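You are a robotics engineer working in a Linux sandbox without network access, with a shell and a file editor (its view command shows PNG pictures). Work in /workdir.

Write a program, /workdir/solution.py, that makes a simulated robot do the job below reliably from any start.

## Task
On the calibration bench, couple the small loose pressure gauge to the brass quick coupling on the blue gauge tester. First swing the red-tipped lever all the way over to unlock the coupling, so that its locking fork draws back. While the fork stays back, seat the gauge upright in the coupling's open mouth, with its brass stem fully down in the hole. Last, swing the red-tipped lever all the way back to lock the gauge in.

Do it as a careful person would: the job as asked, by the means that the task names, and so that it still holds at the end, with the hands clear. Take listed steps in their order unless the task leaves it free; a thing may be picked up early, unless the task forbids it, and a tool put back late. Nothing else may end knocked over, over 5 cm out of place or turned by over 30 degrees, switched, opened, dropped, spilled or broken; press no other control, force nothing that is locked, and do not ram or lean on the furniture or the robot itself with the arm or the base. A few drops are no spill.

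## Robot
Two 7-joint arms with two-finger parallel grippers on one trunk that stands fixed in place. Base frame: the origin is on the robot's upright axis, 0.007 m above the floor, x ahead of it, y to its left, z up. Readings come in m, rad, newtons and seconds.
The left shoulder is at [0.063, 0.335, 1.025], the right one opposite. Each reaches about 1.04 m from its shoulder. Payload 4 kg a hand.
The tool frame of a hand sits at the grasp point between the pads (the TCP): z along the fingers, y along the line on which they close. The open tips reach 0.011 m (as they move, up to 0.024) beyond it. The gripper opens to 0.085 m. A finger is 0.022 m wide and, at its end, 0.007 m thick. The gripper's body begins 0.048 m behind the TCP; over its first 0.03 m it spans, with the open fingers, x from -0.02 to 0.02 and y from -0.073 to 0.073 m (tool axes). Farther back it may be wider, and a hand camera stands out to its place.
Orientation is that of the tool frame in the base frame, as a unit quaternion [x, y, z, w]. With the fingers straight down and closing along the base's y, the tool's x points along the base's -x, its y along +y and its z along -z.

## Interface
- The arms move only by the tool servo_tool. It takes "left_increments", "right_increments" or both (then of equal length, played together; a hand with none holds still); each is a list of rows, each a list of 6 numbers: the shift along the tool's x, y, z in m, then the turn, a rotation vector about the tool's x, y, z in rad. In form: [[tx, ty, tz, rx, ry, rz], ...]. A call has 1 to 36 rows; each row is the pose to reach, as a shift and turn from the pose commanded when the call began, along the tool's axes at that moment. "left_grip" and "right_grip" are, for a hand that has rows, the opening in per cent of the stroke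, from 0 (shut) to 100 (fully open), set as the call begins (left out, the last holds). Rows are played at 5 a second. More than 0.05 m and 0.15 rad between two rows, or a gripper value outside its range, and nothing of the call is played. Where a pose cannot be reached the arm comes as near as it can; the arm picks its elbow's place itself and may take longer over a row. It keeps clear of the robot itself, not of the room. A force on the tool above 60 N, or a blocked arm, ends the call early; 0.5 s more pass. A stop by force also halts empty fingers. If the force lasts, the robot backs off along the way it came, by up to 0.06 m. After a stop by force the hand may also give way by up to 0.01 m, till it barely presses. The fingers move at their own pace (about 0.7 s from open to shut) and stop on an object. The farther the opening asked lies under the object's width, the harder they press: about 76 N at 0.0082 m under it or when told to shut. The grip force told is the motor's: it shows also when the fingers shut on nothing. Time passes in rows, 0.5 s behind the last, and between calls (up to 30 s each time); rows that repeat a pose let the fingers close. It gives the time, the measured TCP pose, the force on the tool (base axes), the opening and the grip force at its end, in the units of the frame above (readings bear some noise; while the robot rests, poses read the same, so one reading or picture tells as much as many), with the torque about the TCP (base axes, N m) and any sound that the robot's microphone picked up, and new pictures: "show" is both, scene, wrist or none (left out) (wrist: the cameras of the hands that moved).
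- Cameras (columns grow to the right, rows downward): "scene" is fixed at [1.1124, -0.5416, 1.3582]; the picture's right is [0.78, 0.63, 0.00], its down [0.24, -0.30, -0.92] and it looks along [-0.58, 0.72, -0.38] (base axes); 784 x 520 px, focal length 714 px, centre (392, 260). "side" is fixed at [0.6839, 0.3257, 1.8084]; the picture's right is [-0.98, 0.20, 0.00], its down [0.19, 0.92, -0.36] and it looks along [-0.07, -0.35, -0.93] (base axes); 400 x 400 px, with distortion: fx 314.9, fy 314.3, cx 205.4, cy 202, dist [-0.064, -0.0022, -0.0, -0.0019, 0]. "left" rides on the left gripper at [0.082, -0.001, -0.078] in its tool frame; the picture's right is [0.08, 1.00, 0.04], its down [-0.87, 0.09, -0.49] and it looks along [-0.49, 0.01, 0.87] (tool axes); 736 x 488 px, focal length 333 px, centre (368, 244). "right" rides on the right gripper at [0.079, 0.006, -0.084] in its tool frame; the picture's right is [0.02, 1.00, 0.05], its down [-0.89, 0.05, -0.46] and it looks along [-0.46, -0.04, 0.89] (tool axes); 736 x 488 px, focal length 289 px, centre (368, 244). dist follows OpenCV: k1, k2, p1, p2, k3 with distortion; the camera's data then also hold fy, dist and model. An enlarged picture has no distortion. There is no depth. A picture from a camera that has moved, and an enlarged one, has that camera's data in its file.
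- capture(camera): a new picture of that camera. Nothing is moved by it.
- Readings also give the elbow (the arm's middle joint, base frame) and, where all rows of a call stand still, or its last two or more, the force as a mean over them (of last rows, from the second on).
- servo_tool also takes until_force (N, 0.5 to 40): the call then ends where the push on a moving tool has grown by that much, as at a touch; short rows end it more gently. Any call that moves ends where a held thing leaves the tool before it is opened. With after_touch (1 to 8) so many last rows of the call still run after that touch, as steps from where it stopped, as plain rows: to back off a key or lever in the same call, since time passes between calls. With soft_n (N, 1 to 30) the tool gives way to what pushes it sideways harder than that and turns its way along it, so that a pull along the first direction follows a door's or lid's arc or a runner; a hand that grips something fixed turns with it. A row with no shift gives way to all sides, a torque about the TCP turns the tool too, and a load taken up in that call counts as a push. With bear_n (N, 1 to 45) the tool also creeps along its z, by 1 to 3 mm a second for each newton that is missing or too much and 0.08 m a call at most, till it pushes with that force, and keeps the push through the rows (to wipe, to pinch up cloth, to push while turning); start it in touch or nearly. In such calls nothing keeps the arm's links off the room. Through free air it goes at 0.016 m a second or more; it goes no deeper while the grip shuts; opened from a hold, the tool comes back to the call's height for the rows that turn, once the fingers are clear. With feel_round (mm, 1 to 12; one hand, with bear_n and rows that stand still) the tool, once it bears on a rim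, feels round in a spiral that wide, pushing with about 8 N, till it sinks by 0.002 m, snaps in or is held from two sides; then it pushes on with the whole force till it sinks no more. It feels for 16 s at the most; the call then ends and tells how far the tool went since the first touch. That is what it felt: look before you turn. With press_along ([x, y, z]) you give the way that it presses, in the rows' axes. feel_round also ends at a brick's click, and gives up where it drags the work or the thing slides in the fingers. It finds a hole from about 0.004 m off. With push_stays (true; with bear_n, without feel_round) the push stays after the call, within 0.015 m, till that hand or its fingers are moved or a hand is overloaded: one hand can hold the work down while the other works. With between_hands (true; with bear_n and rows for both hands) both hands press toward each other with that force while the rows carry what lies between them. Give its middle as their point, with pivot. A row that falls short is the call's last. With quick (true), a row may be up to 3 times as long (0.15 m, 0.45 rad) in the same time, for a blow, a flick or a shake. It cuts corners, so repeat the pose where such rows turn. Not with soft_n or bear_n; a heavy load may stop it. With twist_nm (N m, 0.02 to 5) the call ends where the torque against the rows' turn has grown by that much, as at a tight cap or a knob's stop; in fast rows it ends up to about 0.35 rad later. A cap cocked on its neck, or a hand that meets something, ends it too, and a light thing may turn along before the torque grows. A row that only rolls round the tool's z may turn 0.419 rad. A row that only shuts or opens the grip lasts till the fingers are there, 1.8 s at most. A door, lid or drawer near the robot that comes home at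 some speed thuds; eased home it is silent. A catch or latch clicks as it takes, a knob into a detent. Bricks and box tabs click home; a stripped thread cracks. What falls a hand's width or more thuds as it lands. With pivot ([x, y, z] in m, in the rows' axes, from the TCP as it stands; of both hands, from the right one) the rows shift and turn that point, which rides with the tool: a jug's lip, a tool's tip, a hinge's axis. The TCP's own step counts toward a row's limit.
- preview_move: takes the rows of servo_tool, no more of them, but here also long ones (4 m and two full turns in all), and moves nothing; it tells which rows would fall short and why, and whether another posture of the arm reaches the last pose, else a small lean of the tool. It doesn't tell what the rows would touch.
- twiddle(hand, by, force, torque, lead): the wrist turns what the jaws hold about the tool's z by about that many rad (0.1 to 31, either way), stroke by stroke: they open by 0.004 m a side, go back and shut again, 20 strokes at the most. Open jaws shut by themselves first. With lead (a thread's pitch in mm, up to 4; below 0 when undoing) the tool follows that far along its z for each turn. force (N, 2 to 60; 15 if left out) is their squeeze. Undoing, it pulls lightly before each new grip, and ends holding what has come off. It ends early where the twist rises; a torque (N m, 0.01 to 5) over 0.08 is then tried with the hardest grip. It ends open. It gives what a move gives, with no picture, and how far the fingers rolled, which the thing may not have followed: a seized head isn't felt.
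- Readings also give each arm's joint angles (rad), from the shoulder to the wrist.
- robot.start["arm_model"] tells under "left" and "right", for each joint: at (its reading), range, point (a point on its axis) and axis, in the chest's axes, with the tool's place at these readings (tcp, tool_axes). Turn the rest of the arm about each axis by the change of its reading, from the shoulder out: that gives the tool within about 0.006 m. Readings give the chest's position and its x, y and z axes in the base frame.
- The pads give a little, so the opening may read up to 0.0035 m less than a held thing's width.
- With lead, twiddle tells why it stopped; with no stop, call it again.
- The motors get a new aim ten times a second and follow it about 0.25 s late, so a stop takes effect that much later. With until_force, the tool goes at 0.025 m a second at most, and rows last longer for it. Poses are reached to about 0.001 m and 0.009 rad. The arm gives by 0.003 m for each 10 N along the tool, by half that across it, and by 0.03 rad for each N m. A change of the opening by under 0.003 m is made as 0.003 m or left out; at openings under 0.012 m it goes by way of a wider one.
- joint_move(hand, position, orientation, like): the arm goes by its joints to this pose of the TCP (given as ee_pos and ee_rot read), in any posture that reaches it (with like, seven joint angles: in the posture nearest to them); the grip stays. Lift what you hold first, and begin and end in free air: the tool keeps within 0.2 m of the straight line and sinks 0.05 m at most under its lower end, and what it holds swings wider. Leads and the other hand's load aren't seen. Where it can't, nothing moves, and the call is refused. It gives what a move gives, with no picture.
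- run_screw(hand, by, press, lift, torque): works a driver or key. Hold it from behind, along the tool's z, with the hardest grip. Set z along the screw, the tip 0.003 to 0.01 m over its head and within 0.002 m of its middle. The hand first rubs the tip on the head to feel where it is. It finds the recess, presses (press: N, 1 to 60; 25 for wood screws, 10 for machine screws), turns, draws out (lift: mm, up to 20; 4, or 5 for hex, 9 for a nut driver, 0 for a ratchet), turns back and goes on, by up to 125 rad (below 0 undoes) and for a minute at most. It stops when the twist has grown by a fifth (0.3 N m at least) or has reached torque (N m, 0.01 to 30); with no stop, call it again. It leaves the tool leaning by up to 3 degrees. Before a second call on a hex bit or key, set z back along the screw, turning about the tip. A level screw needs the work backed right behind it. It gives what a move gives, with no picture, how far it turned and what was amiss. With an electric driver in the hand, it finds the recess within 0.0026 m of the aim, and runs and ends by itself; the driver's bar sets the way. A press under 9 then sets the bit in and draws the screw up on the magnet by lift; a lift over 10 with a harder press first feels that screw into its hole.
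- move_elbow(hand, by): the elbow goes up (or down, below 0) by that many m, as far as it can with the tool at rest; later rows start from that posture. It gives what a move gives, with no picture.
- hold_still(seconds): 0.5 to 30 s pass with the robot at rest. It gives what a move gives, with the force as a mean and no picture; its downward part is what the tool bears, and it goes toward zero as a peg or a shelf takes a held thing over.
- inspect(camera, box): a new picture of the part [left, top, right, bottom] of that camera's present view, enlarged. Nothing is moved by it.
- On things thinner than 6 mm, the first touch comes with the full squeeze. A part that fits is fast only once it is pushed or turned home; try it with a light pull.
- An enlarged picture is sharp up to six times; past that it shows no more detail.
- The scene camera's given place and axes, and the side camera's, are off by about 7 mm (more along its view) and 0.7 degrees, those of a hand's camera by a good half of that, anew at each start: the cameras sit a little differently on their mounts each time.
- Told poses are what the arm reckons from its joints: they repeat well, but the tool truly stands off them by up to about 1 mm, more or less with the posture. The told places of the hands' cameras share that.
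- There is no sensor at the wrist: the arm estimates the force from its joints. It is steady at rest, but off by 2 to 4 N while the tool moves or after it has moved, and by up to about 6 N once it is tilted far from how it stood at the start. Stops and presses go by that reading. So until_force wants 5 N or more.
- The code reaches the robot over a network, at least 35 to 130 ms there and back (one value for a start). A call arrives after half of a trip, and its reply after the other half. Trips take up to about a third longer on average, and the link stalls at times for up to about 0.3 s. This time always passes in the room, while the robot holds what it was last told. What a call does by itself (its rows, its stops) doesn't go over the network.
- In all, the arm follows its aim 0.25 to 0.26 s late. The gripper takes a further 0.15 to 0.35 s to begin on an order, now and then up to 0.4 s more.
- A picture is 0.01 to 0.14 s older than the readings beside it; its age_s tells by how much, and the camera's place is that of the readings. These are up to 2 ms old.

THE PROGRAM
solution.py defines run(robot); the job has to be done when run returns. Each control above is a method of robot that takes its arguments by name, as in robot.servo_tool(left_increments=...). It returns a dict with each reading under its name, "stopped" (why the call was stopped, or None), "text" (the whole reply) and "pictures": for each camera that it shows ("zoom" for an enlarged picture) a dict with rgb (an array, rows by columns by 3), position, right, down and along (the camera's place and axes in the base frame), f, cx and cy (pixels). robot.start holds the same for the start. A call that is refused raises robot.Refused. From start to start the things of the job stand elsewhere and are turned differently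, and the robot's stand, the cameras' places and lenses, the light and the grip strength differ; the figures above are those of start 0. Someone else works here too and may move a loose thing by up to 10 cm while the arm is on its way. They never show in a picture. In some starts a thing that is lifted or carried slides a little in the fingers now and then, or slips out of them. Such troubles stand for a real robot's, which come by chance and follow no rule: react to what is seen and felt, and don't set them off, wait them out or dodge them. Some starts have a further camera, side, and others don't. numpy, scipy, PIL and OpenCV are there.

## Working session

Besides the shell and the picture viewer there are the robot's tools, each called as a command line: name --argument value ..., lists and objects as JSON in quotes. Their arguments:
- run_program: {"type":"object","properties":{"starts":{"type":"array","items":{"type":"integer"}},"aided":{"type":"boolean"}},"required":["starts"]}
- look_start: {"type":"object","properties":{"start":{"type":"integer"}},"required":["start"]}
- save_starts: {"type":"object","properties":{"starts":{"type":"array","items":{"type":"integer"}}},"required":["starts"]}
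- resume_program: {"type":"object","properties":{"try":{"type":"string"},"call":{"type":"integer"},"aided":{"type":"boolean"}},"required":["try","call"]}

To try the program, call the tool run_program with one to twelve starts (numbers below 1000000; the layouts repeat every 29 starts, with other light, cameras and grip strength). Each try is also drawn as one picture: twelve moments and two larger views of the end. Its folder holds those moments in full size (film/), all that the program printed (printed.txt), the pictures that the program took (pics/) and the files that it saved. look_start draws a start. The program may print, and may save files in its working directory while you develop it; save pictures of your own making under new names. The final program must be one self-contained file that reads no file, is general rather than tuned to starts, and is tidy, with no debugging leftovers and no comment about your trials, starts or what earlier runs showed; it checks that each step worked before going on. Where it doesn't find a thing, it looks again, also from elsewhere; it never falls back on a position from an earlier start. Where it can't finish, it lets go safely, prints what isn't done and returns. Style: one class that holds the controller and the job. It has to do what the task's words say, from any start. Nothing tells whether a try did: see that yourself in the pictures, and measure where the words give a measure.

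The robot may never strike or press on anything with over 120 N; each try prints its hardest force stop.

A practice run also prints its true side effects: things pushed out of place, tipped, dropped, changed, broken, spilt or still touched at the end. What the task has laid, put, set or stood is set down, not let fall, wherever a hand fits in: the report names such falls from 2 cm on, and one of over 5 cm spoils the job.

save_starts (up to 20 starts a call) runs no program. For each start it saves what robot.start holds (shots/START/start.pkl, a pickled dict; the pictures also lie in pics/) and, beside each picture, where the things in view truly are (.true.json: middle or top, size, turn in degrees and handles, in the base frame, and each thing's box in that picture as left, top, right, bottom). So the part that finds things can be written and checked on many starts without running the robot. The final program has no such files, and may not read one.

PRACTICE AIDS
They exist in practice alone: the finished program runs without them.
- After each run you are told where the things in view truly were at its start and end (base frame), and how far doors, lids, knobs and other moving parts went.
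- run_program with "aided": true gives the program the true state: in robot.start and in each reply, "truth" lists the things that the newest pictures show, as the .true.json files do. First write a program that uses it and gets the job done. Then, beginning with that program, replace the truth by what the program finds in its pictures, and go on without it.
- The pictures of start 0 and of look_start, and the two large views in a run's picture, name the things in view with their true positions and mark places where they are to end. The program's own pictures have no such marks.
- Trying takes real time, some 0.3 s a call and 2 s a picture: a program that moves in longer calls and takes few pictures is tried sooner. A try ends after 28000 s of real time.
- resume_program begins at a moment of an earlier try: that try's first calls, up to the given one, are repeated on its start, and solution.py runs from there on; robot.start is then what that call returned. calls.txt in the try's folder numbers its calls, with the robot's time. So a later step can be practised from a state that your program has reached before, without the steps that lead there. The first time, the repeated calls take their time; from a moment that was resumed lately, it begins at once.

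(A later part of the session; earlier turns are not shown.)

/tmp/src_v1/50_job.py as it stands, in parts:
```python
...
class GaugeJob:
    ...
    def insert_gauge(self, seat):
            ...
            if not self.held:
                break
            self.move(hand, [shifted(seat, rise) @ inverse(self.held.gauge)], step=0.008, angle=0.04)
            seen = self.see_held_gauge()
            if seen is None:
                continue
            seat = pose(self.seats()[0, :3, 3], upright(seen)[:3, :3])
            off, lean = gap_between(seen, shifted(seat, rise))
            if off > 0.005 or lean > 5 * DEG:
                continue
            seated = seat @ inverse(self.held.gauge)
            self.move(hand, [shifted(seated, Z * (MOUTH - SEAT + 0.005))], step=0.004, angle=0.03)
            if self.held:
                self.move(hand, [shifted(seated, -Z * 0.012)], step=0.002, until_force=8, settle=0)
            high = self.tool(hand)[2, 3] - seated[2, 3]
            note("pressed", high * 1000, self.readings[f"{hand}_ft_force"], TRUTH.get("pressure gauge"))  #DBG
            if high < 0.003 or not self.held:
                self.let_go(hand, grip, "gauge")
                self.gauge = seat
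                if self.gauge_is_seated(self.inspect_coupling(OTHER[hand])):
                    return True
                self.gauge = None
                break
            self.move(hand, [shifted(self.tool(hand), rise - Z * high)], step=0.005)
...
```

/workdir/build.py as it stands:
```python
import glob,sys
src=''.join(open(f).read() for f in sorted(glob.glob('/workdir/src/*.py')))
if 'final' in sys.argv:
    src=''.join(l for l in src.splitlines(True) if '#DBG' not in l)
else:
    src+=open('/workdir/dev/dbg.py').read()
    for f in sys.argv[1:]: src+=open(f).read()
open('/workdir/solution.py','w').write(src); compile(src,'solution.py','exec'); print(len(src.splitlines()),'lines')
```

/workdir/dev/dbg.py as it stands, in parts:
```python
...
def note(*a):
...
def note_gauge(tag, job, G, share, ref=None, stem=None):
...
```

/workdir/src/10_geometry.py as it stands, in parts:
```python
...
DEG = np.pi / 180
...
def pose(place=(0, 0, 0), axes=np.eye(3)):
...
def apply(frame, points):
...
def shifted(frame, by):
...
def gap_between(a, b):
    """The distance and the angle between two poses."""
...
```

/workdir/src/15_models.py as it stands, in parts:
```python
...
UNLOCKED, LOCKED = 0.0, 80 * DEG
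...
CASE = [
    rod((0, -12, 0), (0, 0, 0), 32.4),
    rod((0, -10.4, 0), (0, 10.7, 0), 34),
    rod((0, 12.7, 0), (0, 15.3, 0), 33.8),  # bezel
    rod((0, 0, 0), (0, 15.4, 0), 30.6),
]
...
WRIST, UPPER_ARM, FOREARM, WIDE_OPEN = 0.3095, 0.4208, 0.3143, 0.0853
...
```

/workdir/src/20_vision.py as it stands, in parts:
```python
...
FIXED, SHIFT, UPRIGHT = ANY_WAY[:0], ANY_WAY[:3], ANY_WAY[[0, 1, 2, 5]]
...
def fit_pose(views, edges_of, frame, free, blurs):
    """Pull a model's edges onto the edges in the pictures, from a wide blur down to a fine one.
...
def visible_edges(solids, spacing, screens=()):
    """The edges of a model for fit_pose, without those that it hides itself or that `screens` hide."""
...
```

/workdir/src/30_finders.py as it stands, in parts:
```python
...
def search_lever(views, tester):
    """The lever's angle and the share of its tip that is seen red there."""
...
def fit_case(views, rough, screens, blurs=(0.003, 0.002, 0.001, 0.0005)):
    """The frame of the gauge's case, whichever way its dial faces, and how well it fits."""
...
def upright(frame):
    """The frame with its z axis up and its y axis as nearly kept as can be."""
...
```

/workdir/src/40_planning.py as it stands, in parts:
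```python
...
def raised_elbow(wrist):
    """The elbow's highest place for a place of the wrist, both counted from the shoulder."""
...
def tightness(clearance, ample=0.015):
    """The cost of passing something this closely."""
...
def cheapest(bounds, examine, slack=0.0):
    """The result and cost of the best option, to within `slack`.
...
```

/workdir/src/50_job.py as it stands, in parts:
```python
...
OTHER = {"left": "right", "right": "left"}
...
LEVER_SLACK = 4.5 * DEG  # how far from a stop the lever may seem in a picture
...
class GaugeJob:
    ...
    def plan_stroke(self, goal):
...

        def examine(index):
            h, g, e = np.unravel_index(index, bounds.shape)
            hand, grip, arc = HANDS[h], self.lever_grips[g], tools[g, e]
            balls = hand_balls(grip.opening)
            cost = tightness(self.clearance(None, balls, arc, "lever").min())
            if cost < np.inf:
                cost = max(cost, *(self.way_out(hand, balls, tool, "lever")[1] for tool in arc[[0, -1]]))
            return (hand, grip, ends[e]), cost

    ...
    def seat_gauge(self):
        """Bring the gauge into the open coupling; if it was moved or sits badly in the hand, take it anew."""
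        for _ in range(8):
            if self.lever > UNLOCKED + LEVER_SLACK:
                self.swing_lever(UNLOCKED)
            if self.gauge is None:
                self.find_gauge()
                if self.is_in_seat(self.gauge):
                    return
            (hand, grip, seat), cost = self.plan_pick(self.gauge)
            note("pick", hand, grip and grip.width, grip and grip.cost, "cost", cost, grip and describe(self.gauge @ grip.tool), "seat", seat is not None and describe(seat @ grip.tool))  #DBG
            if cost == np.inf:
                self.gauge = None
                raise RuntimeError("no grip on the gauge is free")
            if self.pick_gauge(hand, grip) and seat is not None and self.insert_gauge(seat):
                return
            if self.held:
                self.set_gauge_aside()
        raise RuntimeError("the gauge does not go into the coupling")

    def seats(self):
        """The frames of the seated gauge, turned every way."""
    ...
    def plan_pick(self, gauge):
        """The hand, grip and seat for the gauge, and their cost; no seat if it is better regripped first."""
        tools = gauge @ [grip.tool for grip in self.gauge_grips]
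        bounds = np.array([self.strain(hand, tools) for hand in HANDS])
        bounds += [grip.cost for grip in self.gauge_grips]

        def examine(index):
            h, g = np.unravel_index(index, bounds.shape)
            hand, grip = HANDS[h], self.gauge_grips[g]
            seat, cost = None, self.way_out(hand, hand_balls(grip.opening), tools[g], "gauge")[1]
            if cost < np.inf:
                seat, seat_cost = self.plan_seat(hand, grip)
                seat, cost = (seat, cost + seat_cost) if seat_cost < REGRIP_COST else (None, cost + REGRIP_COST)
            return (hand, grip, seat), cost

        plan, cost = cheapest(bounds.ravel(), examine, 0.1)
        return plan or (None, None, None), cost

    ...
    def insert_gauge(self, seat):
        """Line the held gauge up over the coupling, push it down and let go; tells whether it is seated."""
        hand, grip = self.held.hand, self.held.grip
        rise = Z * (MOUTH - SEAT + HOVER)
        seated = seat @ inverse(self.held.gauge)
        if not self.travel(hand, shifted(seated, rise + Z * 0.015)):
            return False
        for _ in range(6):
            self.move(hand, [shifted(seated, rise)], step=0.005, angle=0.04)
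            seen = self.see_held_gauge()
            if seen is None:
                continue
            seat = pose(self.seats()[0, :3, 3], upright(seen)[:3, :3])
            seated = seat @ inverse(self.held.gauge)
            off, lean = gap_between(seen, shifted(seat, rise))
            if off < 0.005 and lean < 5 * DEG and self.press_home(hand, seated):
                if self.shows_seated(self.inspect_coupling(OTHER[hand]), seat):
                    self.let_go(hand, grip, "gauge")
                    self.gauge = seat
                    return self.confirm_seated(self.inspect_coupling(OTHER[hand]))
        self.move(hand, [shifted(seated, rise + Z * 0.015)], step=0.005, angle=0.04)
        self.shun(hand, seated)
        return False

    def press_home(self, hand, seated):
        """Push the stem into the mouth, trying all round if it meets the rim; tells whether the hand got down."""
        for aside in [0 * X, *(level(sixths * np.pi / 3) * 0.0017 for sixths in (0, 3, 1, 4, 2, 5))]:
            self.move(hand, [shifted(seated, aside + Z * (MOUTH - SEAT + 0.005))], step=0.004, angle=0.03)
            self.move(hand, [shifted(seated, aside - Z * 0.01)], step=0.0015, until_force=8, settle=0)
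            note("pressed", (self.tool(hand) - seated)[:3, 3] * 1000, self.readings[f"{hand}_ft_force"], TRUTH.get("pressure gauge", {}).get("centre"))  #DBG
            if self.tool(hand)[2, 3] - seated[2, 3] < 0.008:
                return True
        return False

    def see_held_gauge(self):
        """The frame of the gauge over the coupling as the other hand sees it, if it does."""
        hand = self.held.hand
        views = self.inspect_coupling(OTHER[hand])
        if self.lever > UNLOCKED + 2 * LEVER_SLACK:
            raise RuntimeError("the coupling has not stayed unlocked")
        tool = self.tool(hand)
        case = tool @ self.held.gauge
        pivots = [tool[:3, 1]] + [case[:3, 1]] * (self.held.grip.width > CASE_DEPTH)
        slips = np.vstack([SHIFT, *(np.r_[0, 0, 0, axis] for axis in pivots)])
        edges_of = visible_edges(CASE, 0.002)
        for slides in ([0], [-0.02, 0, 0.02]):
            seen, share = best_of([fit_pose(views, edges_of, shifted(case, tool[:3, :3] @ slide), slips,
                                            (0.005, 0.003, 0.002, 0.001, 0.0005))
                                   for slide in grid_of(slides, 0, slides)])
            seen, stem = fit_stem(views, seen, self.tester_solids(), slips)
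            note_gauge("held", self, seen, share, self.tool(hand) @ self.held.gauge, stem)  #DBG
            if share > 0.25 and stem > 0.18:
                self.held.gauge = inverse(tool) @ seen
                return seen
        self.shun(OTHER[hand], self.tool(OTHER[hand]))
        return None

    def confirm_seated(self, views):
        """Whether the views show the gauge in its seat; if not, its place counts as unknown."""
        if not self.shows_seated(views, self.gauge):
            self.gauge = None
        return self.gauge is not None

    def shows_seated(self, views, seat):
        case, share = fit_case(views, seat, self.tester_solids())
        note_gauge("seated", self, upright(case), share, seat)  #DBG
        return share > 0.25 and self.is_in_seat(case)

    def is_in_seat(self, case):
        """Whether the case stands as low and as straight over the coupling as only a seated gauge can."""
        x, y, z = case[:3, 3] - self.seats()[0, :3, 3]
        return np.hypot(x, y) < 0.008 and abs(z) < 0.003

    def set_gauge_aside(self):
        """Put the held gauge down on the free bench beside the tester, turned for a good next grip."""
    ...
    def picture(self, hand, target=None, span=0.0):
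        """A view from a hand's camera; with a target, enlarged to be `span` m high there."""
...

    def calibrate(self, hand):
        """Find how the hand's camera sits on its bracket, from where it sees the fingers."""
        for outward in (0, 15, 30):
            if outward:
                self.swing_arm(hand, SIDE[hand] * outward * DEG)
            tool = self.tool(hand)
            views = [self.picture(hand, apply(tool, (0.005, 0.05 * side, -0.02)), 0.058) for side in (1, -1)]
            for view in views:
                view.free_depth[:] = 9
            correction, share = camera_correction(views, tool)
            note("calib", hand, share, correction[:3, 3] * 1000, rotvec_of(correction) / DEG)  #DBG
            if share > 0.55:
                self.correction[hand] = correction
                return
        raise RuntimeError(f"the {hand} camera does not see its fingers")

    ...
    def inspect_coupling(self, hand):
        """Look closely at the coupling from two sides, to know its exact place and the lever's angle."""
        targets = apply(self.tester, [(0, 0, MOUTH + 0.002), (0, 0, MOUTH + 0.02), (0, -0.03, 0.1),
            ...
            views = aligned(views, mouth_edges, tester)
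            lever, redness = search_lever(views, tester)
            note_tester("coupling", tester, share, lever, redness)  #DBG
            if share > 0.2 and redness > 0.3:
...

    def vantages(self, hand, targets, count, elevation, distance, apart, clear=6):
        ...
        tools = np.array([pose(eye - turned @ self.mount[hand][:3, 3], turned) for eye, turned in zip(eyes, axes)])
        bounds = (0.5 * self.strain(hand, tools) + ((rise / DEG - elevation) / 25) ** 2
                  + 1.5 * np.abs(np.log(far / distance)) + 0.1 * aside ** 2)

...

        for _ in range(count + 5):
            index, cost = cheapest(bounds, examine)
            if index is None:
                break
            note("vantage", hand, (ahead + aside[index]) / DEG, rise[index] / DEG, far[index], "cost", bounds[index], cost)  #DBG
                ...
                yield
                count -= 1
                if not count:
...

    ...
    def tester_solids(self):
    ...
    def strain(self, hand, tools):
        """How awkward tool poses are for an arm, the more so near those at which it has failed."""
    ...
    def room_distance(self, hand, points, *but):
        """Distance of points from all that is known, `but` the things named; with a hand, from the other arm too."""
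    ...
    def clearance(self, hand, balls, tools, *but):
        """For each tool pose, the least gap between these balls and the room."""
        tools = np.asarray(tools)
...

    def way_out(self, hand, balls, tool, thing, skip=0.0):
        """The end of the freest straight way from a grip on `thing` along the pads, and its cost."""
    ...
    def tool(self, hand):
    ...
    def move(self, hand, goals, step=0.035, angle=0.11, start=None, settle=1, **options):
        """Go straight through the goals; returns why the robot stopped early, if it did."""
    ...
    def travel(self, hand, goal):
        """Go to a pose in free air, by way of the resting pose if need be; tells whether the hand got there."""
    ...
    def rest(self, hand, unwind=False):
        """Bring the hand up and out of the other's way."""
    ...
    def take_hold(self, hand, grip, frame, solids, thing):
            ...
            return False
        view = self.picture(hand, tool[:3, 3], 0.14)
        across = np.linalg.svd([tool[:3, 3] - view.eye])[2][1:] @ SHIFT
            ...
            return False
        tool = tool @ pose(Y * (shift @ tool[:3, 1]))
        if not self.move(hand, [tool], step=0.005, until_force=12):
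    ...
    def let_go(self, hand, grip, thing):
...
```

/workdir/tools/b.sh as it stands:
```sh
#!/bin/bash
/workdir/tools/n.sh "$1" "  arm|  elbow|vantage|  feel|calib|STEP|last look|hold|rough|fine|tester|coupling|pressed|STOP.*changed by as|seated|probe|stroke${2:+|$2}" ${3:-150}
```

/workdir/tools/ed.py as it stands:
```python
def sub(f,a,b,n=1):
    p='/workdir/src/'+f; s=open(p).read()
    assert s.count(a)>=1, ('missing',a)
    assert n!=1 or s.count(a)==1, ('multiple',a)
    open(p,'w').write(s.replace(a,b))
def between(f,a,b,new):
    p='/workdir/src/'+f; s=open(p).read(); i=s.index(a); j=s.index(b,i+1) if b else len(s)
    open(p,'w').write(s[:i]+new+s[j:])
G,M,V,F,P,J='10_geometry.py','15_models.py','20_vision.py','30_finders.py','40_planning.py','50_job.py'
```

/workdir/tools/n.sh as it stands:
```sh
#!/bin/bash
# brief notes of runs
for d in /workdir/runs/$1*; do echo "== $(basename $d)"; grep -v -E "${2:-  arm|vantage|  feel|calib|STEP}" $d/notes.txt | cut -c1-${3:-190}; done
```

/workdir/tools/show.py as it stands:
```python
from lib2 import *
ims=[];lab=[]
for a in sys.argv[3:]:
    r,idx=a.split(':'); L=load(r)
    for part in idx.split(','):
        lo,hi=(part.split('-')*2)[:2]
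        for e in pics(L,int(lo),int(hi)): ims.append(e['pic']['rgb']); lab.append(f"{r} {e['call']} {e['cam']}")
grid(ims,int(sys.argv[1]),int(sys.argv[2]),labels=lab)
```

run_program --starts '[9,12,13,14,15,16]' --aided true

```text
start 9: the program ran to its end; ended at 465 s after 236 calls; force stops 0; side effects: none; picture: runs/021_start9/film.png
truly, at the start (base frame, m): gauge comparator port lock middle [0.821, 0.033, 0.944], turned to 80.0 degrees (shut 0.0, open 80.0); pressure gauge middle [0.631, 0.04, 0.904], turned 38.0 degrees; gauge comparator test port top [0.848, 0.092, 0.953], turned -84.0 degrees; gauge comparator screw pump middle [0.585, 0.167, 0.995], turned to -0.0 degrees (shut 0.0, open 3600.0); temperature probe middle [0.709, -0.233, 0.931], turned -84.0 degrees; temperature probe middle [0.715, -0.303, 0.931], turned -84.0 degrees
truly, at the end (base frame, m): gauge comparator port lock middle [0.821, 0.033, 0.944], turned to 80.0 degrees (shut 0.0, open 80.0); pressure gauge middle [0.848, 0.091, 1.004], turned 25.0 degrees; gauge comparator test port top [0.848, 0.092, 0.953], turned -84.0 degrees; temperature probe middle [0.722, -0.373, 0.931], turned -84.0 degrees; temperature probe middle [0.715, -0.303, 0.931], turned -84.0 degrees; temperature probe middle [0.709, -0.233, 0.931], turned -84.0 degrees; gauge comparator screw pump middle [0.585, 0.167, 0.995], turned to -0.0 degrees (shut 0.0, open 3600.0)
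truly, parts that move: gauge comparator port lock turns from 0 (shut) to 80 (open) degrees: 80 at the start, 0 to 80 on the way, 80 at the end; gauge comparator screw pump turns from 0 (shut) to 3600 (open) degrees: -0 at the start, -0 to -0 on the way, -0 at the end; gauge comparator vent valve turns from 0 (shut) to 90 (open) degrees: 0 at the start, 0 to 0 on the way, 0 at the end; dry block calibrator power switch turns from 0 (shut) to 56 (open) degrees: -0 at the start, -0 to -0 on the way, -0 at the end; dry block calibrator heat knob turns from 0 (shut) to 120 (open) degrees: 0 at the start, 0 to 0 on the way, 0 at the end; gauge comparator locking fork slides from 0 (shut) to 18 (open) mm: 18 at the start, 0 to 18 on the way, 18 at the end; calibration bench gauges drawer slides from 0 (shut) to 326 (open) mm: 0 at the start, 0 to 0 on the way, 0 at the end; calibration bench sensors drawer slides from 0 (shut) to 326 (open) mm: 0 at the start, 0 to 0 on the way, 0 at the end

start 12: the program ran to its end; ended at 372 s after 192 calls; force stops 0; side effects: none; picture: runs/021_start12/film.png
truly, at the start (base frame, m): gauge comparator port lock middle [0.802, 0.116, 0.947], turned to 80.0 degrees (shut 0.0, open 80.0); pressure gauge middle [0.782, -0.116, 0.907], turned 107.0 degrees; gauge comparator test port top [0.828, 0.175, 0.956], turned -84.0 degrees; gauge comparator screw pump middle [0.564, 0.247, 0.998], turned to -0.0 degrees (shut 0.0, open 3600.0); temperature probe middle [0.667, -0.194, 0.934], turned -40.0 degrees; temperature probe middle [0.712, -0.121, 0.934], turned -59.0 degrees; temperature probe middle [0.708, -0.291, 0.934], turned -84.0 degrees
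truly, at the end (base frame, m): gauge comparator port lock middle [0.802, 0.116, 0.947], turned to 80.0 degrees (shut 0.0, open 80.0); pressure gauge middle [0.828, 0.174, 1.007], turned 146.0 degrees; gauge comparator test port top [0.828, 0.175, 0.956], turned -84.0 degrees; temperature probe middle [0.708, -0.291, 0.934], turned -84.0 degrees; gauge comparator screw pump middle [0.564, 0.247, 0.998], turned to -0.0 degrees (shut 0.0, open 3600.0); temperature probe middle [0.667, -0.194, 0.934], turned -40.0 degrees
truly, parts that move: gauge comparator port lock turns from 0 (shut) to 80 (open) degrees: 80 at the start, -0 to 80 on the way, 80 at the end; gauge comparator screw pump turns from 0 (shut) to 3600 (open) degrees: -0 at the start, -0 to -0 on the way, -0 at the end; gauge comparator vent valve turns from 0 (shut) to 90 (open) degrees: 0 at the start, 0 to 0 on the way, 0 at the end; dry block calibrator power switch turns from 0 (shut) to 56 (open) degrees: -0 at the start, -0 to -0 on the way, -0 at the end; dry block calibrator heat knob turns from 0 (shut) to 120 (open) degrees: 0 at the start, 0 to 0 on the way, 0 at the end; gauge comparator locking fork slides from 0 (shut) to 18 (open) mm: 18 at the start, 0 to 18 on the way, 18 at the end; calibration bench gauges drawer slides from 0 (shut) to 326 (open) mm: 0 at the start, 0 to 0 on the way, 0 at the end; vibration calibrator power switch turns from 0 (shut) to 56 (open) degrees: -0 at the start, -0 to -0 on the way, -0 at the end

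start 13: the program ran to its end; ended at 416 s after 213 calls; force stops 0; side effects: none; picture: runs/021_start13/film.png
truly, at the start (base frame, m): gauge comparator port lock middle [0.884, 0.0, 0.948], turned to 80.0 degrees (shut 0.0, open 80.0); pressure gauge middle [0.955, -0.174, 0.908], turned -135.0 degrees; gauge comparator test port top [0.918, 0.055, 0.957], turned -92.0 degrees; gauge comparator screw pump middle [0.666, 0.163, 0.999], turned to -0.0 degrees (shut 0.0, open 3600.0); temperature probe middle [0.715, -0.207, 0.935], turned -125.0 degrees
truly, at the end (base frame, m): gauge comparator port lock middle [0.884, 0.0, 0.948], turned to 80.0 degrees (shut 0.0, open 80.0); pressure gauge middle [0.917, 0.055, 1.008], turned -112.0 degrees; gauge comparator test port top [0.918, 0.055, 0.957], turned -92.0 degrees; temperature probe middle [0.735, -0.39, 0.935], turned -92.0 degrees; temperature probe middle [0.762, -0.315, 0.935], turned -101.0 degrees; temperature probe middle [0.715, -0.207, 0.935], turned -125.0 degrees
truly, parts that move: gauge comparator port lock turns from 0 (shut) to 80 (open) degrees: 80 at the start, -0 to 80 on the way, 80 at the end; gauge comparator screw pump turns from 0 (shut) to 3600 (open) degrees: -0 at the start, -0 to -0 on the way, -0 at the end; dry block calibrator power switch turns from 0 (shut) to 56 (open) degrees: -0 at the start, -0 to -0 on the way, -0 at the end; dry block calibrator heat knob turns from 0 (shut) to 120 (open) degrees: 0 at the start, 0 to 0 on the way, 0 at the end; gauge comparator locking fork slides from 0 (shut) to 18 (open) mm: 18 at the start, 0 to 18 on the way, 18 at the end; calibration bench gauges drawer slides from 0 (shut) to 326 (open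) mm: 0 at the start, 0 to 0 on the way, 0 at the end; gauge comparator vent valve turns from 0 (shut) to 90 (open) degrees: 0 at the start, 0 to 0 on the way, 0 at the end; calibration bench sensors drawer slides from 0 (shut) to 326 (open) mm: 43.8 at the start, 43.8 to 43.8 on the way, 43.8 at the end

start 14: the program ran to its end; ended at 352 s after 179 calls; force stops 0; side effects: none; picture: runs/021_start14/film.png
truly, at the start (base frame, m): gauge comparator port lock middle [0.848, 0.128, 0.942], turned to 80.0 degrees (shut 0.0, open 80.0); pressure gauge middle [0.693, -0.056, 0.902], turned -163.0 degrees; gauge comparator test port top [0.876, 0.187, 0.951], turned -85.0 degrees; gauge comparator screw pump middle [0.614, 0.265, 0.994], turned to -0.0 degrees (shut 0.0, open 3600.0); temperature probe middle [0.719, -0.112, 0.929], turned -102.0 degrees; gauge comparator vent valve middle [0.743, 0.386, 0.92], turned to 0.0 degrees (shut 0.0, open 90.0)
truly, at the end (base frame, m): gauge comparator port lock middle [0.848, 0.128, 0.942], turned to 80.0 degrees (shut 0.0, open 80.0); pressure gauge middle [0.876, 0.186, 1.002], turned -116.0 degrees; gauge comparator test port top [0.876, 0.187, 0.951], turned -85.0 degrees; gauge comparator screw pump middle [0.614, 0.265, 0.994], turned to -0.0 degrees (shut 0.0, open 3600.0); temperature probe middle [0.779, -0.317, 0.929], turned -137.0 degrees
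truly, parts that move: gauge comparator port lock turns from 0 (shut) to 80 (open) degrees: 80 at the start, -0 to 80 on the way, 80 at the end; gauge comparator screw pump turns from 0 (shut) to 3600 (open) degrees: -0 at the start, -0 to -0 on the way, -0 at the end; gauge comparator vent valve turns from 0 (shut) to 90 (open) degrees: 0 at the start, 0 to 0 on the way, 0 at the end; dry block calibrator power switch turns from 0 (shut) to 56 (open) degrees: -0 at the start, -0 to -0 on the way, -0 at the end; dry block calibrator heat knob turns from 0 (shut) to 120 (open) degrees: 0 at the start, 0 to 0 on the way, 0 at the end; gauge comparator locking fork slides from 0 (shut) to 18 (open) mm: 18 at the start, 0 to 18 on the way, 18 at the end; calibration bench gauges drawer slides from 0 (shut) to 326 (open) mm: 55.4 at the start, 55.4 to 55.4 on the way, 55.4 at the end; calibration bench sensors drawer slides from 0 (shut) to 326 (open) mm: 0 at the start, 0 to 0 on the way, 0 at the end

start 15: the program ran to its end; ended at 419 s after 211 calls; force stops 0; side effects: none; picture: runs/021_start15/film.png
truly, at the start (base frame, m): gauge comparator port lock middle [0.802, 0.084, 0.946], turned to 80.0 degrees (shut 0.0, open 80.0); pressure gauge middle [0.604, 0.151, 0.906], turned 13.0 degrees; gauge comparator test port top [0.829, 0.143, 0.955], turned -84.0 degrees; gauge comparator screw pump middle [0.565, 0.216, 0.997], turned to -0.0 degrees (shut 0.0, open 3600.0); temperature probe middle [0.692, -0.183, 0.933], turned -84.0 degrees; gauge comparator vent valve middle [0.691, 0.339, 0.923], turned to 0.0 degrees (shut 0.0, open 90.0); temperature probe middle [0.699, -0.253, 0.933], turned -84.0 degrees
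truly, at the end (base frame, m): gauge comparator port lock middle [0.802, 0.084, 0.946], turned to 80.0 degrees (shut 0.0, open 80.0); pressure gauge middle [0.829, 0.143, 1.006], turned 16.0 degrees; gauge comparator test port top [0.829, 0.143, 0.955], turned -84.0 degrees; temperature probe middle [0.707, -0.323, 0.933], turned -84.0 degrees; temperature probe middle [0.699, -0.253, 0.933], turned -84.0 degrees; gauge comparator screw pump middle [0.565, 0.216, 0.997], turned to -0.0 degrees (shut 0.0, open 3600.0); temperature probe middle [0.692, -0.183, 0.933], turned -84.0 degrees
truly, parts that move: gauge comparator port lock turns from 0 (shut) to 80 (open) degrees: 80 at the start, -0 to 80 on the way, 80 at the end; gauge comparator screw pump turns from 0 (shut) to 3600 (open) degrees: -0 at the start, -0 to -0 on the way, -0 at the end; gauge comparator vent valve turns from 0 (shut) to 90 (open) degrees: 0 at the start, 0 to 0 on the way, 0 at the end; dry block calibrator power switch turns from 0 (shut) to 56 (open) degrees: -0 at the start, -0 to -0 on the way, -0 at the end; dry block calibrator heat knob turns from 0 (shut) to 120 (open) degrees: 0 at the start, 0 to 0 on the way, 0 at the end; gauge comparator locking fork slides from 0 (shut) to 18 (open) mm: 18 at the start, -0 to 18 on the way, 18 at the end; calibration bench gauges drawer slides from 0 (shut) to 326 (open) mm: 0 at the start, 0 to 0 on the way, 0 at the end

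start 16: the program ran to its end; ended at 462 s after 240 calls; force stops 0; side effects: none; picture: runs/021_start16/film.png
truly, at the start (base frame, m): gauge comparator port lock middle [0.852, 0.007, 0.943], turned to 80.0 degrees (shut 0.0, open 80.0); pressure gauge middle [0.949, -0.071, 0.903], turned -104.0 degrees; gauge comparator test port top [0.883, 0.064, 0.952], turned -88.0 degrees; gauge comparator screw pump middle [0.625, 0.157, 0.994], turned to -0.0 degrees (shut 0.0, open 3600.0); temperature probe middle [0.721, -0.251, 0.93], turned -88.0 degrees; temperature probe middle [0.723, -0.321, 0.93], turned -88.0 degrees; gauge comparator vent valve middle [0.761, 0.271, 0.92], turned to 0.0 degrees (shut 0.0, open 90.0); temperature probe middle [0.725, -0.391, 0.93], turned -88.0 degrees
truly, at the end (base frame, m): gauge comparator port lock middle [0.852, 0.007, 0.943], turned to 80.0 degrees (shut 0.0, open 80.0); pressure gauge middle [0.883, 0.063, 1.003], turned -107.0 degrees; gauge comparator test port top [0.883, 0.064, 0.952], turned -88.0 degrees; temperature probe middle [0.725, -0.391, 0.93], turned -88.0 degrees; temperature probe middle [0.723, -0.321, 0.93], turned -88.0 degrees; temperature probe middle [0.721, -0.251, 0.93], turned -88.0 degrees
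truly, parts that move: gauge comparator port lock turns from 0 (shut) to 80 (open) degrees: 80 at the start, -0 to 80 on the way, 80 at the end; gauge comparator screw pump turns from 0 (shut) to 3600 (open) degrees: -0 at the start, -0 to -0 on the way, -0 at the end; gauge comparator vent valve turns from 0 (shut) to 90 (open) degrees: 0 at the start, 0 to 0 on the way, 0 at the end; dry block calibrator power switch turns from 0 (shut) to 56 (open) degrees: -0 at the start, -0 to -0 on the way, -0 at the end; gauge comparator locking fork slides from 0 (shut) to 18 (open) mm: 18 at the start, -0 to 18 on the way, 18 at the end; dry block calibrator heat knob turns from 0 (shut) to 120 (open) degrees: 0 at the start, 0 to 0 on the way, 0 at the end; calibration bench gauges drawer slides from 0 (shut) to 326 (open) mm: 0 at the start, 0 to 0 on the way, 0 at the end; calibration bench sensors drawer slides from 0 (shut) to 326 (open) mm: 0 at the start, 0 to 0 on the way, 0 at the end
```

```bash
cd /workdir && tools/b.sh 021 "" 140; grep -c pressed runs/021*/notes.txt
```

```text
== 021_start12
52/31 SHORT right hand would fall short: row 15, 16, 17, 18, 19 (row 15: joint 1 at its end (1 is at the shoulder); short by 0.014 m and 0.0
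205/98 pick left 0.068 2.5 cost 6.4 (az -59 tilt 46 roll -80) seat (az -20 tilt 46 roll -80)
259/126 held 0.626 at [1.7 0.6 201.1] tilt 0.235 yaw -33.2 off [-0.5 0.7 -0.2] foot [-0.8 1.3 -0.2] stem 0.438 | err [0.1 0.5 0.6] tilt 0 ya
== 021_start13
158/90 pick right 0.068 2.7 cost 7.0 (az -14 tilt 63 roll 53) seat (az 9 tilt 63 roll 53)
194/110 NO WAY left
200/113 NO WAY left
200/113 SHUN left (az 5 tilt 88 roll -0)
207/118 held 0.595 at [0.2 0.0 201.9] tilt 0.388 yaw 68.4 off [0.5 0.8 -1.3] foot [0.3 0.7 -1.3] stem 0.416 | err [0.6 0.2 -0.1] tilt 0 yaw 
216/124 SHORT left hand would fall short: row 19, 20, 21, 22, 23, 24, 25 (row 19: the arm would meet the robot's body; short by 0.014 m and 
241/135 NO WAY left
269/144 NO WAY left
275/147 NO WAY left
275/147 SHUN left (az 14 tilt 88 roll -0)
== 021_start14
176/88 pick left 0.068 1.1 cost 1.6 (az -73 tilt 50 roll 0) seat (az -25 tilt 50 roll 0)
232/116 held 0.483 at [-2.1 1.6 203.6] tilt 1.1 yaw 64.4 off [0.0 1.5 -0.9] foot [0.7 1.9 -0.9] stem 0.363 | err [1.4 0.3 -1.1] tilt 1 yaw -
== 021_start15
162/87 pick right 0.024 0 cost 0.487 (az 13 tilt 70 roll 0) seat (az 16 tilt 70 roll -0)
213/111 NO WAY left
220/114 NO WAY left
220/114 SHUN left (az 26 tilt 77 roll -0)
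220/114 NO WAY left
221/115 NO WAY left
221/115 SHUN left (az 17 tilt 88 roll 0)
227/120 held 0.559 at [0.0 -0.5 201.3] tilt 0.122 yaw -163.9 off [-0.5 -0.6 -1.9] foot [-0.6 -0.7 -1.9] stem 0.426 | err [-0.0 -0.2 -0.7] ti
237/125 NO WAY left
244/128 NO WAY left
244/128 SHUN left (az 26 tilt 88 roll -0)
264/140 NO WAY left
275/143 NO WAY left
275/143 SHUN left (az 26 tilt 88 roll -0)
== 021_start16
193/98 pick right 0.068 2.8 cost 4.9 (az 6 tilt 69 roll 49) seat (az 4 tilt 69 roll 49)
248/123 NO WAY left
254/127 NO WAY left
254/127 SHUN left (az 22 tilt 77 roll -0)
254/127 NO WAY left
255/128 NO WAY left
255/128 SHUN left (az 5 tilt 88 roll -0)
266/133 held 0.478 at [1.9 -1.9 200.2] tilt 0.415 yaw 71.7 off [1.0 -0.0 0.5] foot [0.6 0.2 0.5] stem 0.434 | err [0.8 -0.0 0.6] tilt 0 yaw 
277/139 NO WAY left
294/142 NO WAY left
294/142 SHUN left (az 13 tilt 88 roll 0)
299/147 SHUN left (az -46 tilt 66 roll -0)
302/151 SHORT left hand would fall short: row 12, 13, 14, 15, 16, 17, 18, 19 (row 12: the arm would meet the other arm; short by 0.01 m and 
309/155 SHORT left hand would fall short: row 13, 14, 15, 16, 17, 18, 19 (row 13: the arm would meet the other arm; short by 0.01 m and 0.0 
309/155 SHUN left (az 22 tilt 66 roll 0)
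318/163 NO WAY left
324/166 NO WAY left
324/166 SHUN left (az 13 tilt 88 roll -0)
335/171 held 0.47 at [-0.9 0.8 203.2] tilt 0.297 yaw 70.7 off [0.2 -0.5 -0.6] foot [0.2 -0.1 -0.6] stem 0.415 | err [1.3 0.4 0.2] tilt 1 yaw
346/178 SHORT left hand would fall short: row 10, 11, 12, 13, 14, 15, 16, 17, 18, 19, 20, 21 (row 10: joint 1, 5, 7 at its end (1 is at the 
362/182 SHORT left hand would fall short: row 15, 16, 17, 18 (row 15: the arm would meet the other arm; short by 0.035 m and 0.0 rad; anothe
362/182 SHUN left (az 22 tilt 77 roll 0)
373/191 NO WAY left
379/194 NO WAY left
379/194 SHUN left (az 22 tilt 77 roll -0)
== 021_start9
198/100 pick right 0.024 0 cost 0.197 (az 38 tilt 60 roll -0) seat (az 25 tilt 60 roll 0)
248/123 NO WAY left
254/126 NO WAY left
254/126 SHUN left (az 6 tilt 88 roll 0)
254/126 NO WAY left
255/127 NO WAY left
255/127 SHUN left (az 23 tilt 77 roll 0)
261/132 held 0.262 at [-10.1 7.7 205.7] tilt 7.1 yaw -154.3 off [-11.6 6.6 3.4] foot [-4.1 10.2 3.9] stem 0.175 | err [-10.6 7.4 5.6] tilt 5
261/132 held 0.262 at [-10.1 7.7 205.7] tilt 7.1 yaw -154.3 off [-11.6 6.6 3.4] foot [-4.1 10.2 3.9] stem 0.175 | err [-10.6 7.4 5.6] tilt 5
261/132 SHUN left (az -62 tilt 77 roll -0)
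268/137 NO WAY left
274/140 NO WAY left
274/140 SHUN left (az 14 tilt 88 roll 0)
280/145 held 0.684 at [0.2 -0.3 199.8] tilt 5.3 yaw -154.9 off [0.1 -1.1 -3.6] foot [5.9 1.6 -3.3] stem 0.429 | err [0.6 -1.0 -1.1] tilt 5 y
290/154 held 0.626 at [0.1 0.1 202.0] tilt 0.0354 yaw -154.9 off [0.0 0.0 1.0] foot [-0.1 -0.0 1.0] stem 0.385 | err [0.6 -0.3 -0.4] tilt 0 
302/160 NO WAY left
317/164 NO WAY left
317/164 SHUN left (az -3 tilt 88 roll -0)
317/164 NO WAY left
318/165 NO WAY left
318/165 SHUN left (az 23 tilt 88 roll 0)
runs/021_start12/notes.txt:1
runs/021_start13/notes.txt:1
runs/021_start14/notes.txt:1
runs/021_start15/notes.txt:1
runs/021_start16/notes.txt:2
runs/021_start9/notes.txt:1
```

```bash
cd /workdir && sed -n '/^248\/123/,/^346/p' runs/021_start16/notes.txt | grep -E "vantage|coupling|seated|pressed" | cut -c1-150;  sed -n '/^248\/123/,/^290/p' runs/021_start9/notes.txt | grep -E "vantage|coupling|seated|pressed" | cut -c1-150; python3 tools/show.py 4 400 021_start16:120-171 021_start9:120-145
```

```text
248/123 vantage left 39.7 25.0 0.23 cost 1.4 2.1
254/127 vantage left 15.7 14.0 0.338 cost 4.8 5.8
255/128 vantage left -44.3 25.0 0.432 cost 5.8 6.6
266/133 coupling 0.542 [881.9 65.7 853.4] 1.5 err [-1.1 1.8 1.4] -0.205 lever 0 0.947 true 0.1
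273/135 pressed [-0.2 -0.2 4.8] [1.8 2.1 -0.9] [0.9 0.1 1.0]
273/135 vantage left -56.2 25.0 0.432 cost 1.4 3.4
277/139 vantage left 27.8 14.0 0.27 cost 1.7 4.6
294/142 vantage left -56.2 36.0 0.338 cost 5.3 8.1
299/147 coupling 0.499 [882.1 65.7 853.2] 1.5 err [-0.9 1.7 1.2] -0.205 lever 18.0 0.25 true 0.1
299/147 vantage left -56.2 25.0 0.432 cost 1.4 3.4
302/150 vantage left 39.8 36.0 0.338 cost 1.9 5.1
309/155 vantage left -44.2 36.0 0.432 cost 5.1 8.2
314/159 coupling 0.521 [882.4 65.4 852.3] 1.5 err [-0.6 1.4 0.3] -0.205 lever 12.0 0.333 true 0.1
314/159 seated 0.48 at [-2.0 1.3 173.9] tilt 0 yaw 73.9 off [-1.6 0.8 4.8] foot [-1.6 0.8 4.8] | err [-0.7 1.6 1.3] tilt 1 yaw -107.0
317/160 vantage left -56.2 36.0 0.432 cost 1.0 2.2
318/163 vantage left 27.8 14.0 0.338 cost 2.7 3.4
324/166 vantage left -44.2 25.0 0.432 cost 5.8 6.6
335/171 coupling 0.559 [883.2 64.6 852.0] 1.5 err [0.2 0.6 0.0] -0.205 lever 0 0.946 true 0.1
342/173 pressed [0.0 0.1 0.0] [1.3 3.4 0.1] [0.9 0.1 1.0]
342/173 vantage left -56.2 25.0 0.432 cost 1.4 3.9
248/123 vantage left 16.7 14.0 0.27 cost 1.4 2.3
254/126 vantage left 40.7 25.0 0.27 cost 3.9 5.7
255/127 vantage left -79.3 25.0 0.432 cost 4.5 5.9
261/132 coupling 0.61 [848.4 90.8 852.7] 5.5 err [0.2 -1.3 -0.3] -0.255 lever 0 0.714 true 0.1
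264/133 vantage left -43.3 36.0 0.432 cost 0.92 1.7
268/137 vantage left 28.7 14.0 0.338 cost 2.0 2.4
274/140 vantage left -7.3 36.0 0.432 cost 5.4 6.1
280/145 coupling 0.635 [848.9 90.6 852.0] 5.5 err [0.8 -1.5 -1.0] -0.255 lever 1.0 0.957 true 0.1
282/146 vantage left -7.3 36.0 0.432 cost 1.6 1.6
284/149 vantage left -67.3 36.0 0.432 cost 1.6 3.0
```

View /workdir/v/m.png

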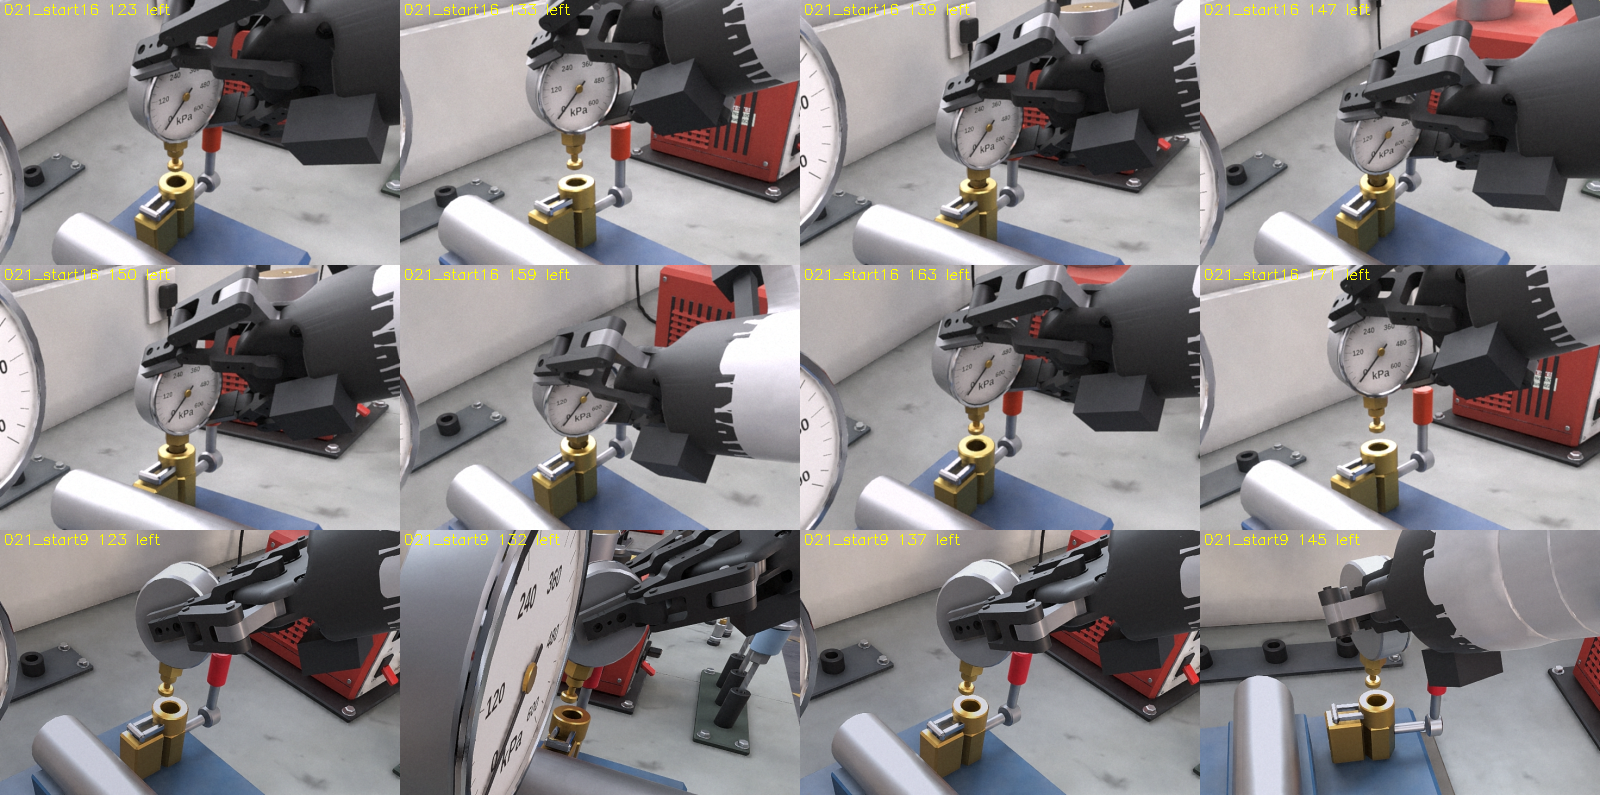

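```bash
cd /workdir/tools && cat > /tmp/e.py <<'EOF'
from ed import *
between(J,'''            if off < 0.005 and lean < 5 * DEG and self.press_home''','''        self.move(hand, [shifted(seated, rise + Z * 0.015)], step=0.005''','''            if off > 0.005 or lean > 5 * DEG:
                continue
            if self.press_home(hand, seated) and self.glimpse(OTHER[hand], seat, CASE) is not None:
                self.let_go(hand, grip, "gauge")
                self.gauge = seat
                self.rest(OTHER[hand])
                return self.confirm_seated(self.inspect_coupling(hand))
''')
sub(J,'seated[2, 3] < 0.008','seated[2, 3] < 0.003')
sub(J,'''        if self.lever > UNLOCKED + 2 * LEVER_SLACK:
            raise RuntimeError("the coupling has not stayed unlocked")
''','')
sub(J,'edges_of = visible_edges(CASE, 0.002)','edges_of = visible_edges(CASE, 0.002, self.tester_solids())')
sub(J,'share > 0.25 and stem > 0.18','share > 0.33 and stem > 0.19')
between(J,'    def confirm_seated','    def is_in_seat','''    def confirm_seated(self, views):
        """Whether the views show the gauge in its seat; if not, its place counts as unknown."""
        case, share = fit_case(views, self.gauge, self.tester_solids())
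        note_gauge("seated", self, upright(case), share, self.gauge)  #DBG
        if share < 0.25 or not self.is_in_seat(case):
            self.gauge = None
        return self.gauge is not None

''')
between(J,'''        view = self.picture(hand, tool[:3, 3], 0.14)''','''        tool = tool @ pose(Y''','''        shift = self.glimpse(hand, frame, solids)
        if shift is None:
            return False
''')
sub(J,'''    def calibrate(''','''    def glimpse(self, hand, frame, solids):
        """How far a thing lies beside its supposed place, seen from where the hand is; None if it is not there."""
        middle = apply(frame, np.mean([solid.frame[:3, 3] for solid in solids], axis=0))
        view = self.picture(hand, middle, 0.14)
        across = np.linalg.svd([middle - view.eye])[2][1:] @ SHIFT
        edges_of = visible_edges(solids, 0.0015, self.tester_solids())
        seen, share = fit_pose([view], edges_of, frame, across, (0.002, 0.001, 0.0005))
        note("last look", len(solids), share, self.tool(hand)[:3, :3].T @ (seen - frame)[:3, 3] * 1000)  #DBG
        return (seen - frame)[:3, 3] if share > 0.25 and gap_between(seen, frame)[0] < 0.007 else None

    def calibrate(''')
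sub(J,'''            lever, redness = search_lever(views, tester)
''','''            lever, redness = (self.lever, 1) if self.held else search_lever(views, tester)
''')
sub(J,'''"""Look closely at the coupling from two sides, to know its exact place and the lever's angle."""''','''"""Look at the coupling from two sides for its exact place and, unless a hand hides it, the lever's angle."""''')
sub(J,'''            if self.held:
                self.set_gauge_aside()
        raise''','''            if self.held:
                self.set_gauge_aside()
                if seat is not None:
                    self.inspect_coupling(hand)
        raise''')
sub(J,'''        bounds += [grip.cost for grip in self.gauge_grips]
''','''        bounds += [grip.cost for grip in self.gauge_grips]
        bounds[1] += 0.7  # the pump leaves the left hand little room to watch the right one
''')
between(J,'''        """For each tool pose, the least gap between these balls''','    def way_out','''        """For each tool pose, the least gap between the room and these balls; with a hand, its forearm too."""
        tools = np.asarray(tools)
        centres, radii = balls[:, :3] @ tools[:, :3, :3].transpose(0, 2, 1) + tools[:, None, :3, 3], balls[:, 3]
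        if hand:
            wrists = tools[:, :3, 3] - tools[:, :3, 2] * WRIST - self.shoulder[hand]
            forearms = self.shoulder[hand] + np.linspace(wrists, raised_elbow(wrists), 8, axis=1)
            centres, radii = np.hstack([centres, forearms]), np.r_[radii, [0.055] * 8]
        return (self.room_distance(hand, centres, *but) - radii).min(1)

''')
between(J,'''        bounds = (0.5 * self.strain(hand, tools) +''','''        def examine(index):
            cost = tightness(self.clearance(hand, self.balls_of''','''        bounds = ((rise / DEG - elevation) / 25) ** 2 + 1.5 * np.abs(np.log(far / distance)) + 0.1 * aside ** 2

''')
between(J,'''            index, cost = cheapest(bounds, examine)
            if index is None:
                break''','''                count -= 1''','''            index, cost = cheapest(bounds + 0.5 * self.strain(hand, tools), examine)
            if index is None:
                break
            note("vantage", hand, (ahead + aside[index]) / DEG, rise[index] / DEG, far[index], "cost", bounds[index], cost)  #DBG
            bounds[index] = np.inf
            if self.travel(hand, tools[index]):
                yield
                bounds += 6 * np.maximum(1 - np.arccos(np.clip(ways @ ways[index], -1, 1)) / (apart * DEG), 0)
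''')
EOF
python3 - < /tmp/e.py; cd ..; python3 build.py; sed -n '/def set_gauge_aside/,/def least_pick/p' src/50_job.py | tail -12
```

```text
1566 lines

        index, cost = cheapest(bounds, examine, 0.2)
        if index is not None: note("aside", cost, apply(inverse(self.tester), places[index][:3, 3]) * 1000, describe(tools[index]))  #DBG
        if index is None or not self.travel(hand, shifted(tools[index], Z * 0.03)):
            raise RuntimeError("there is no free place for the gauge")
        self.move(hand, [shifted(tools[index], -Z * 0.006)], step=0.003, until_force=6)
        self.let_go(hand, grip, "gauge")
        self.gauge = places[index]
        self.rest(hand)
        self.gauge = None

    def least_pick_costs(self, places, rests):
```

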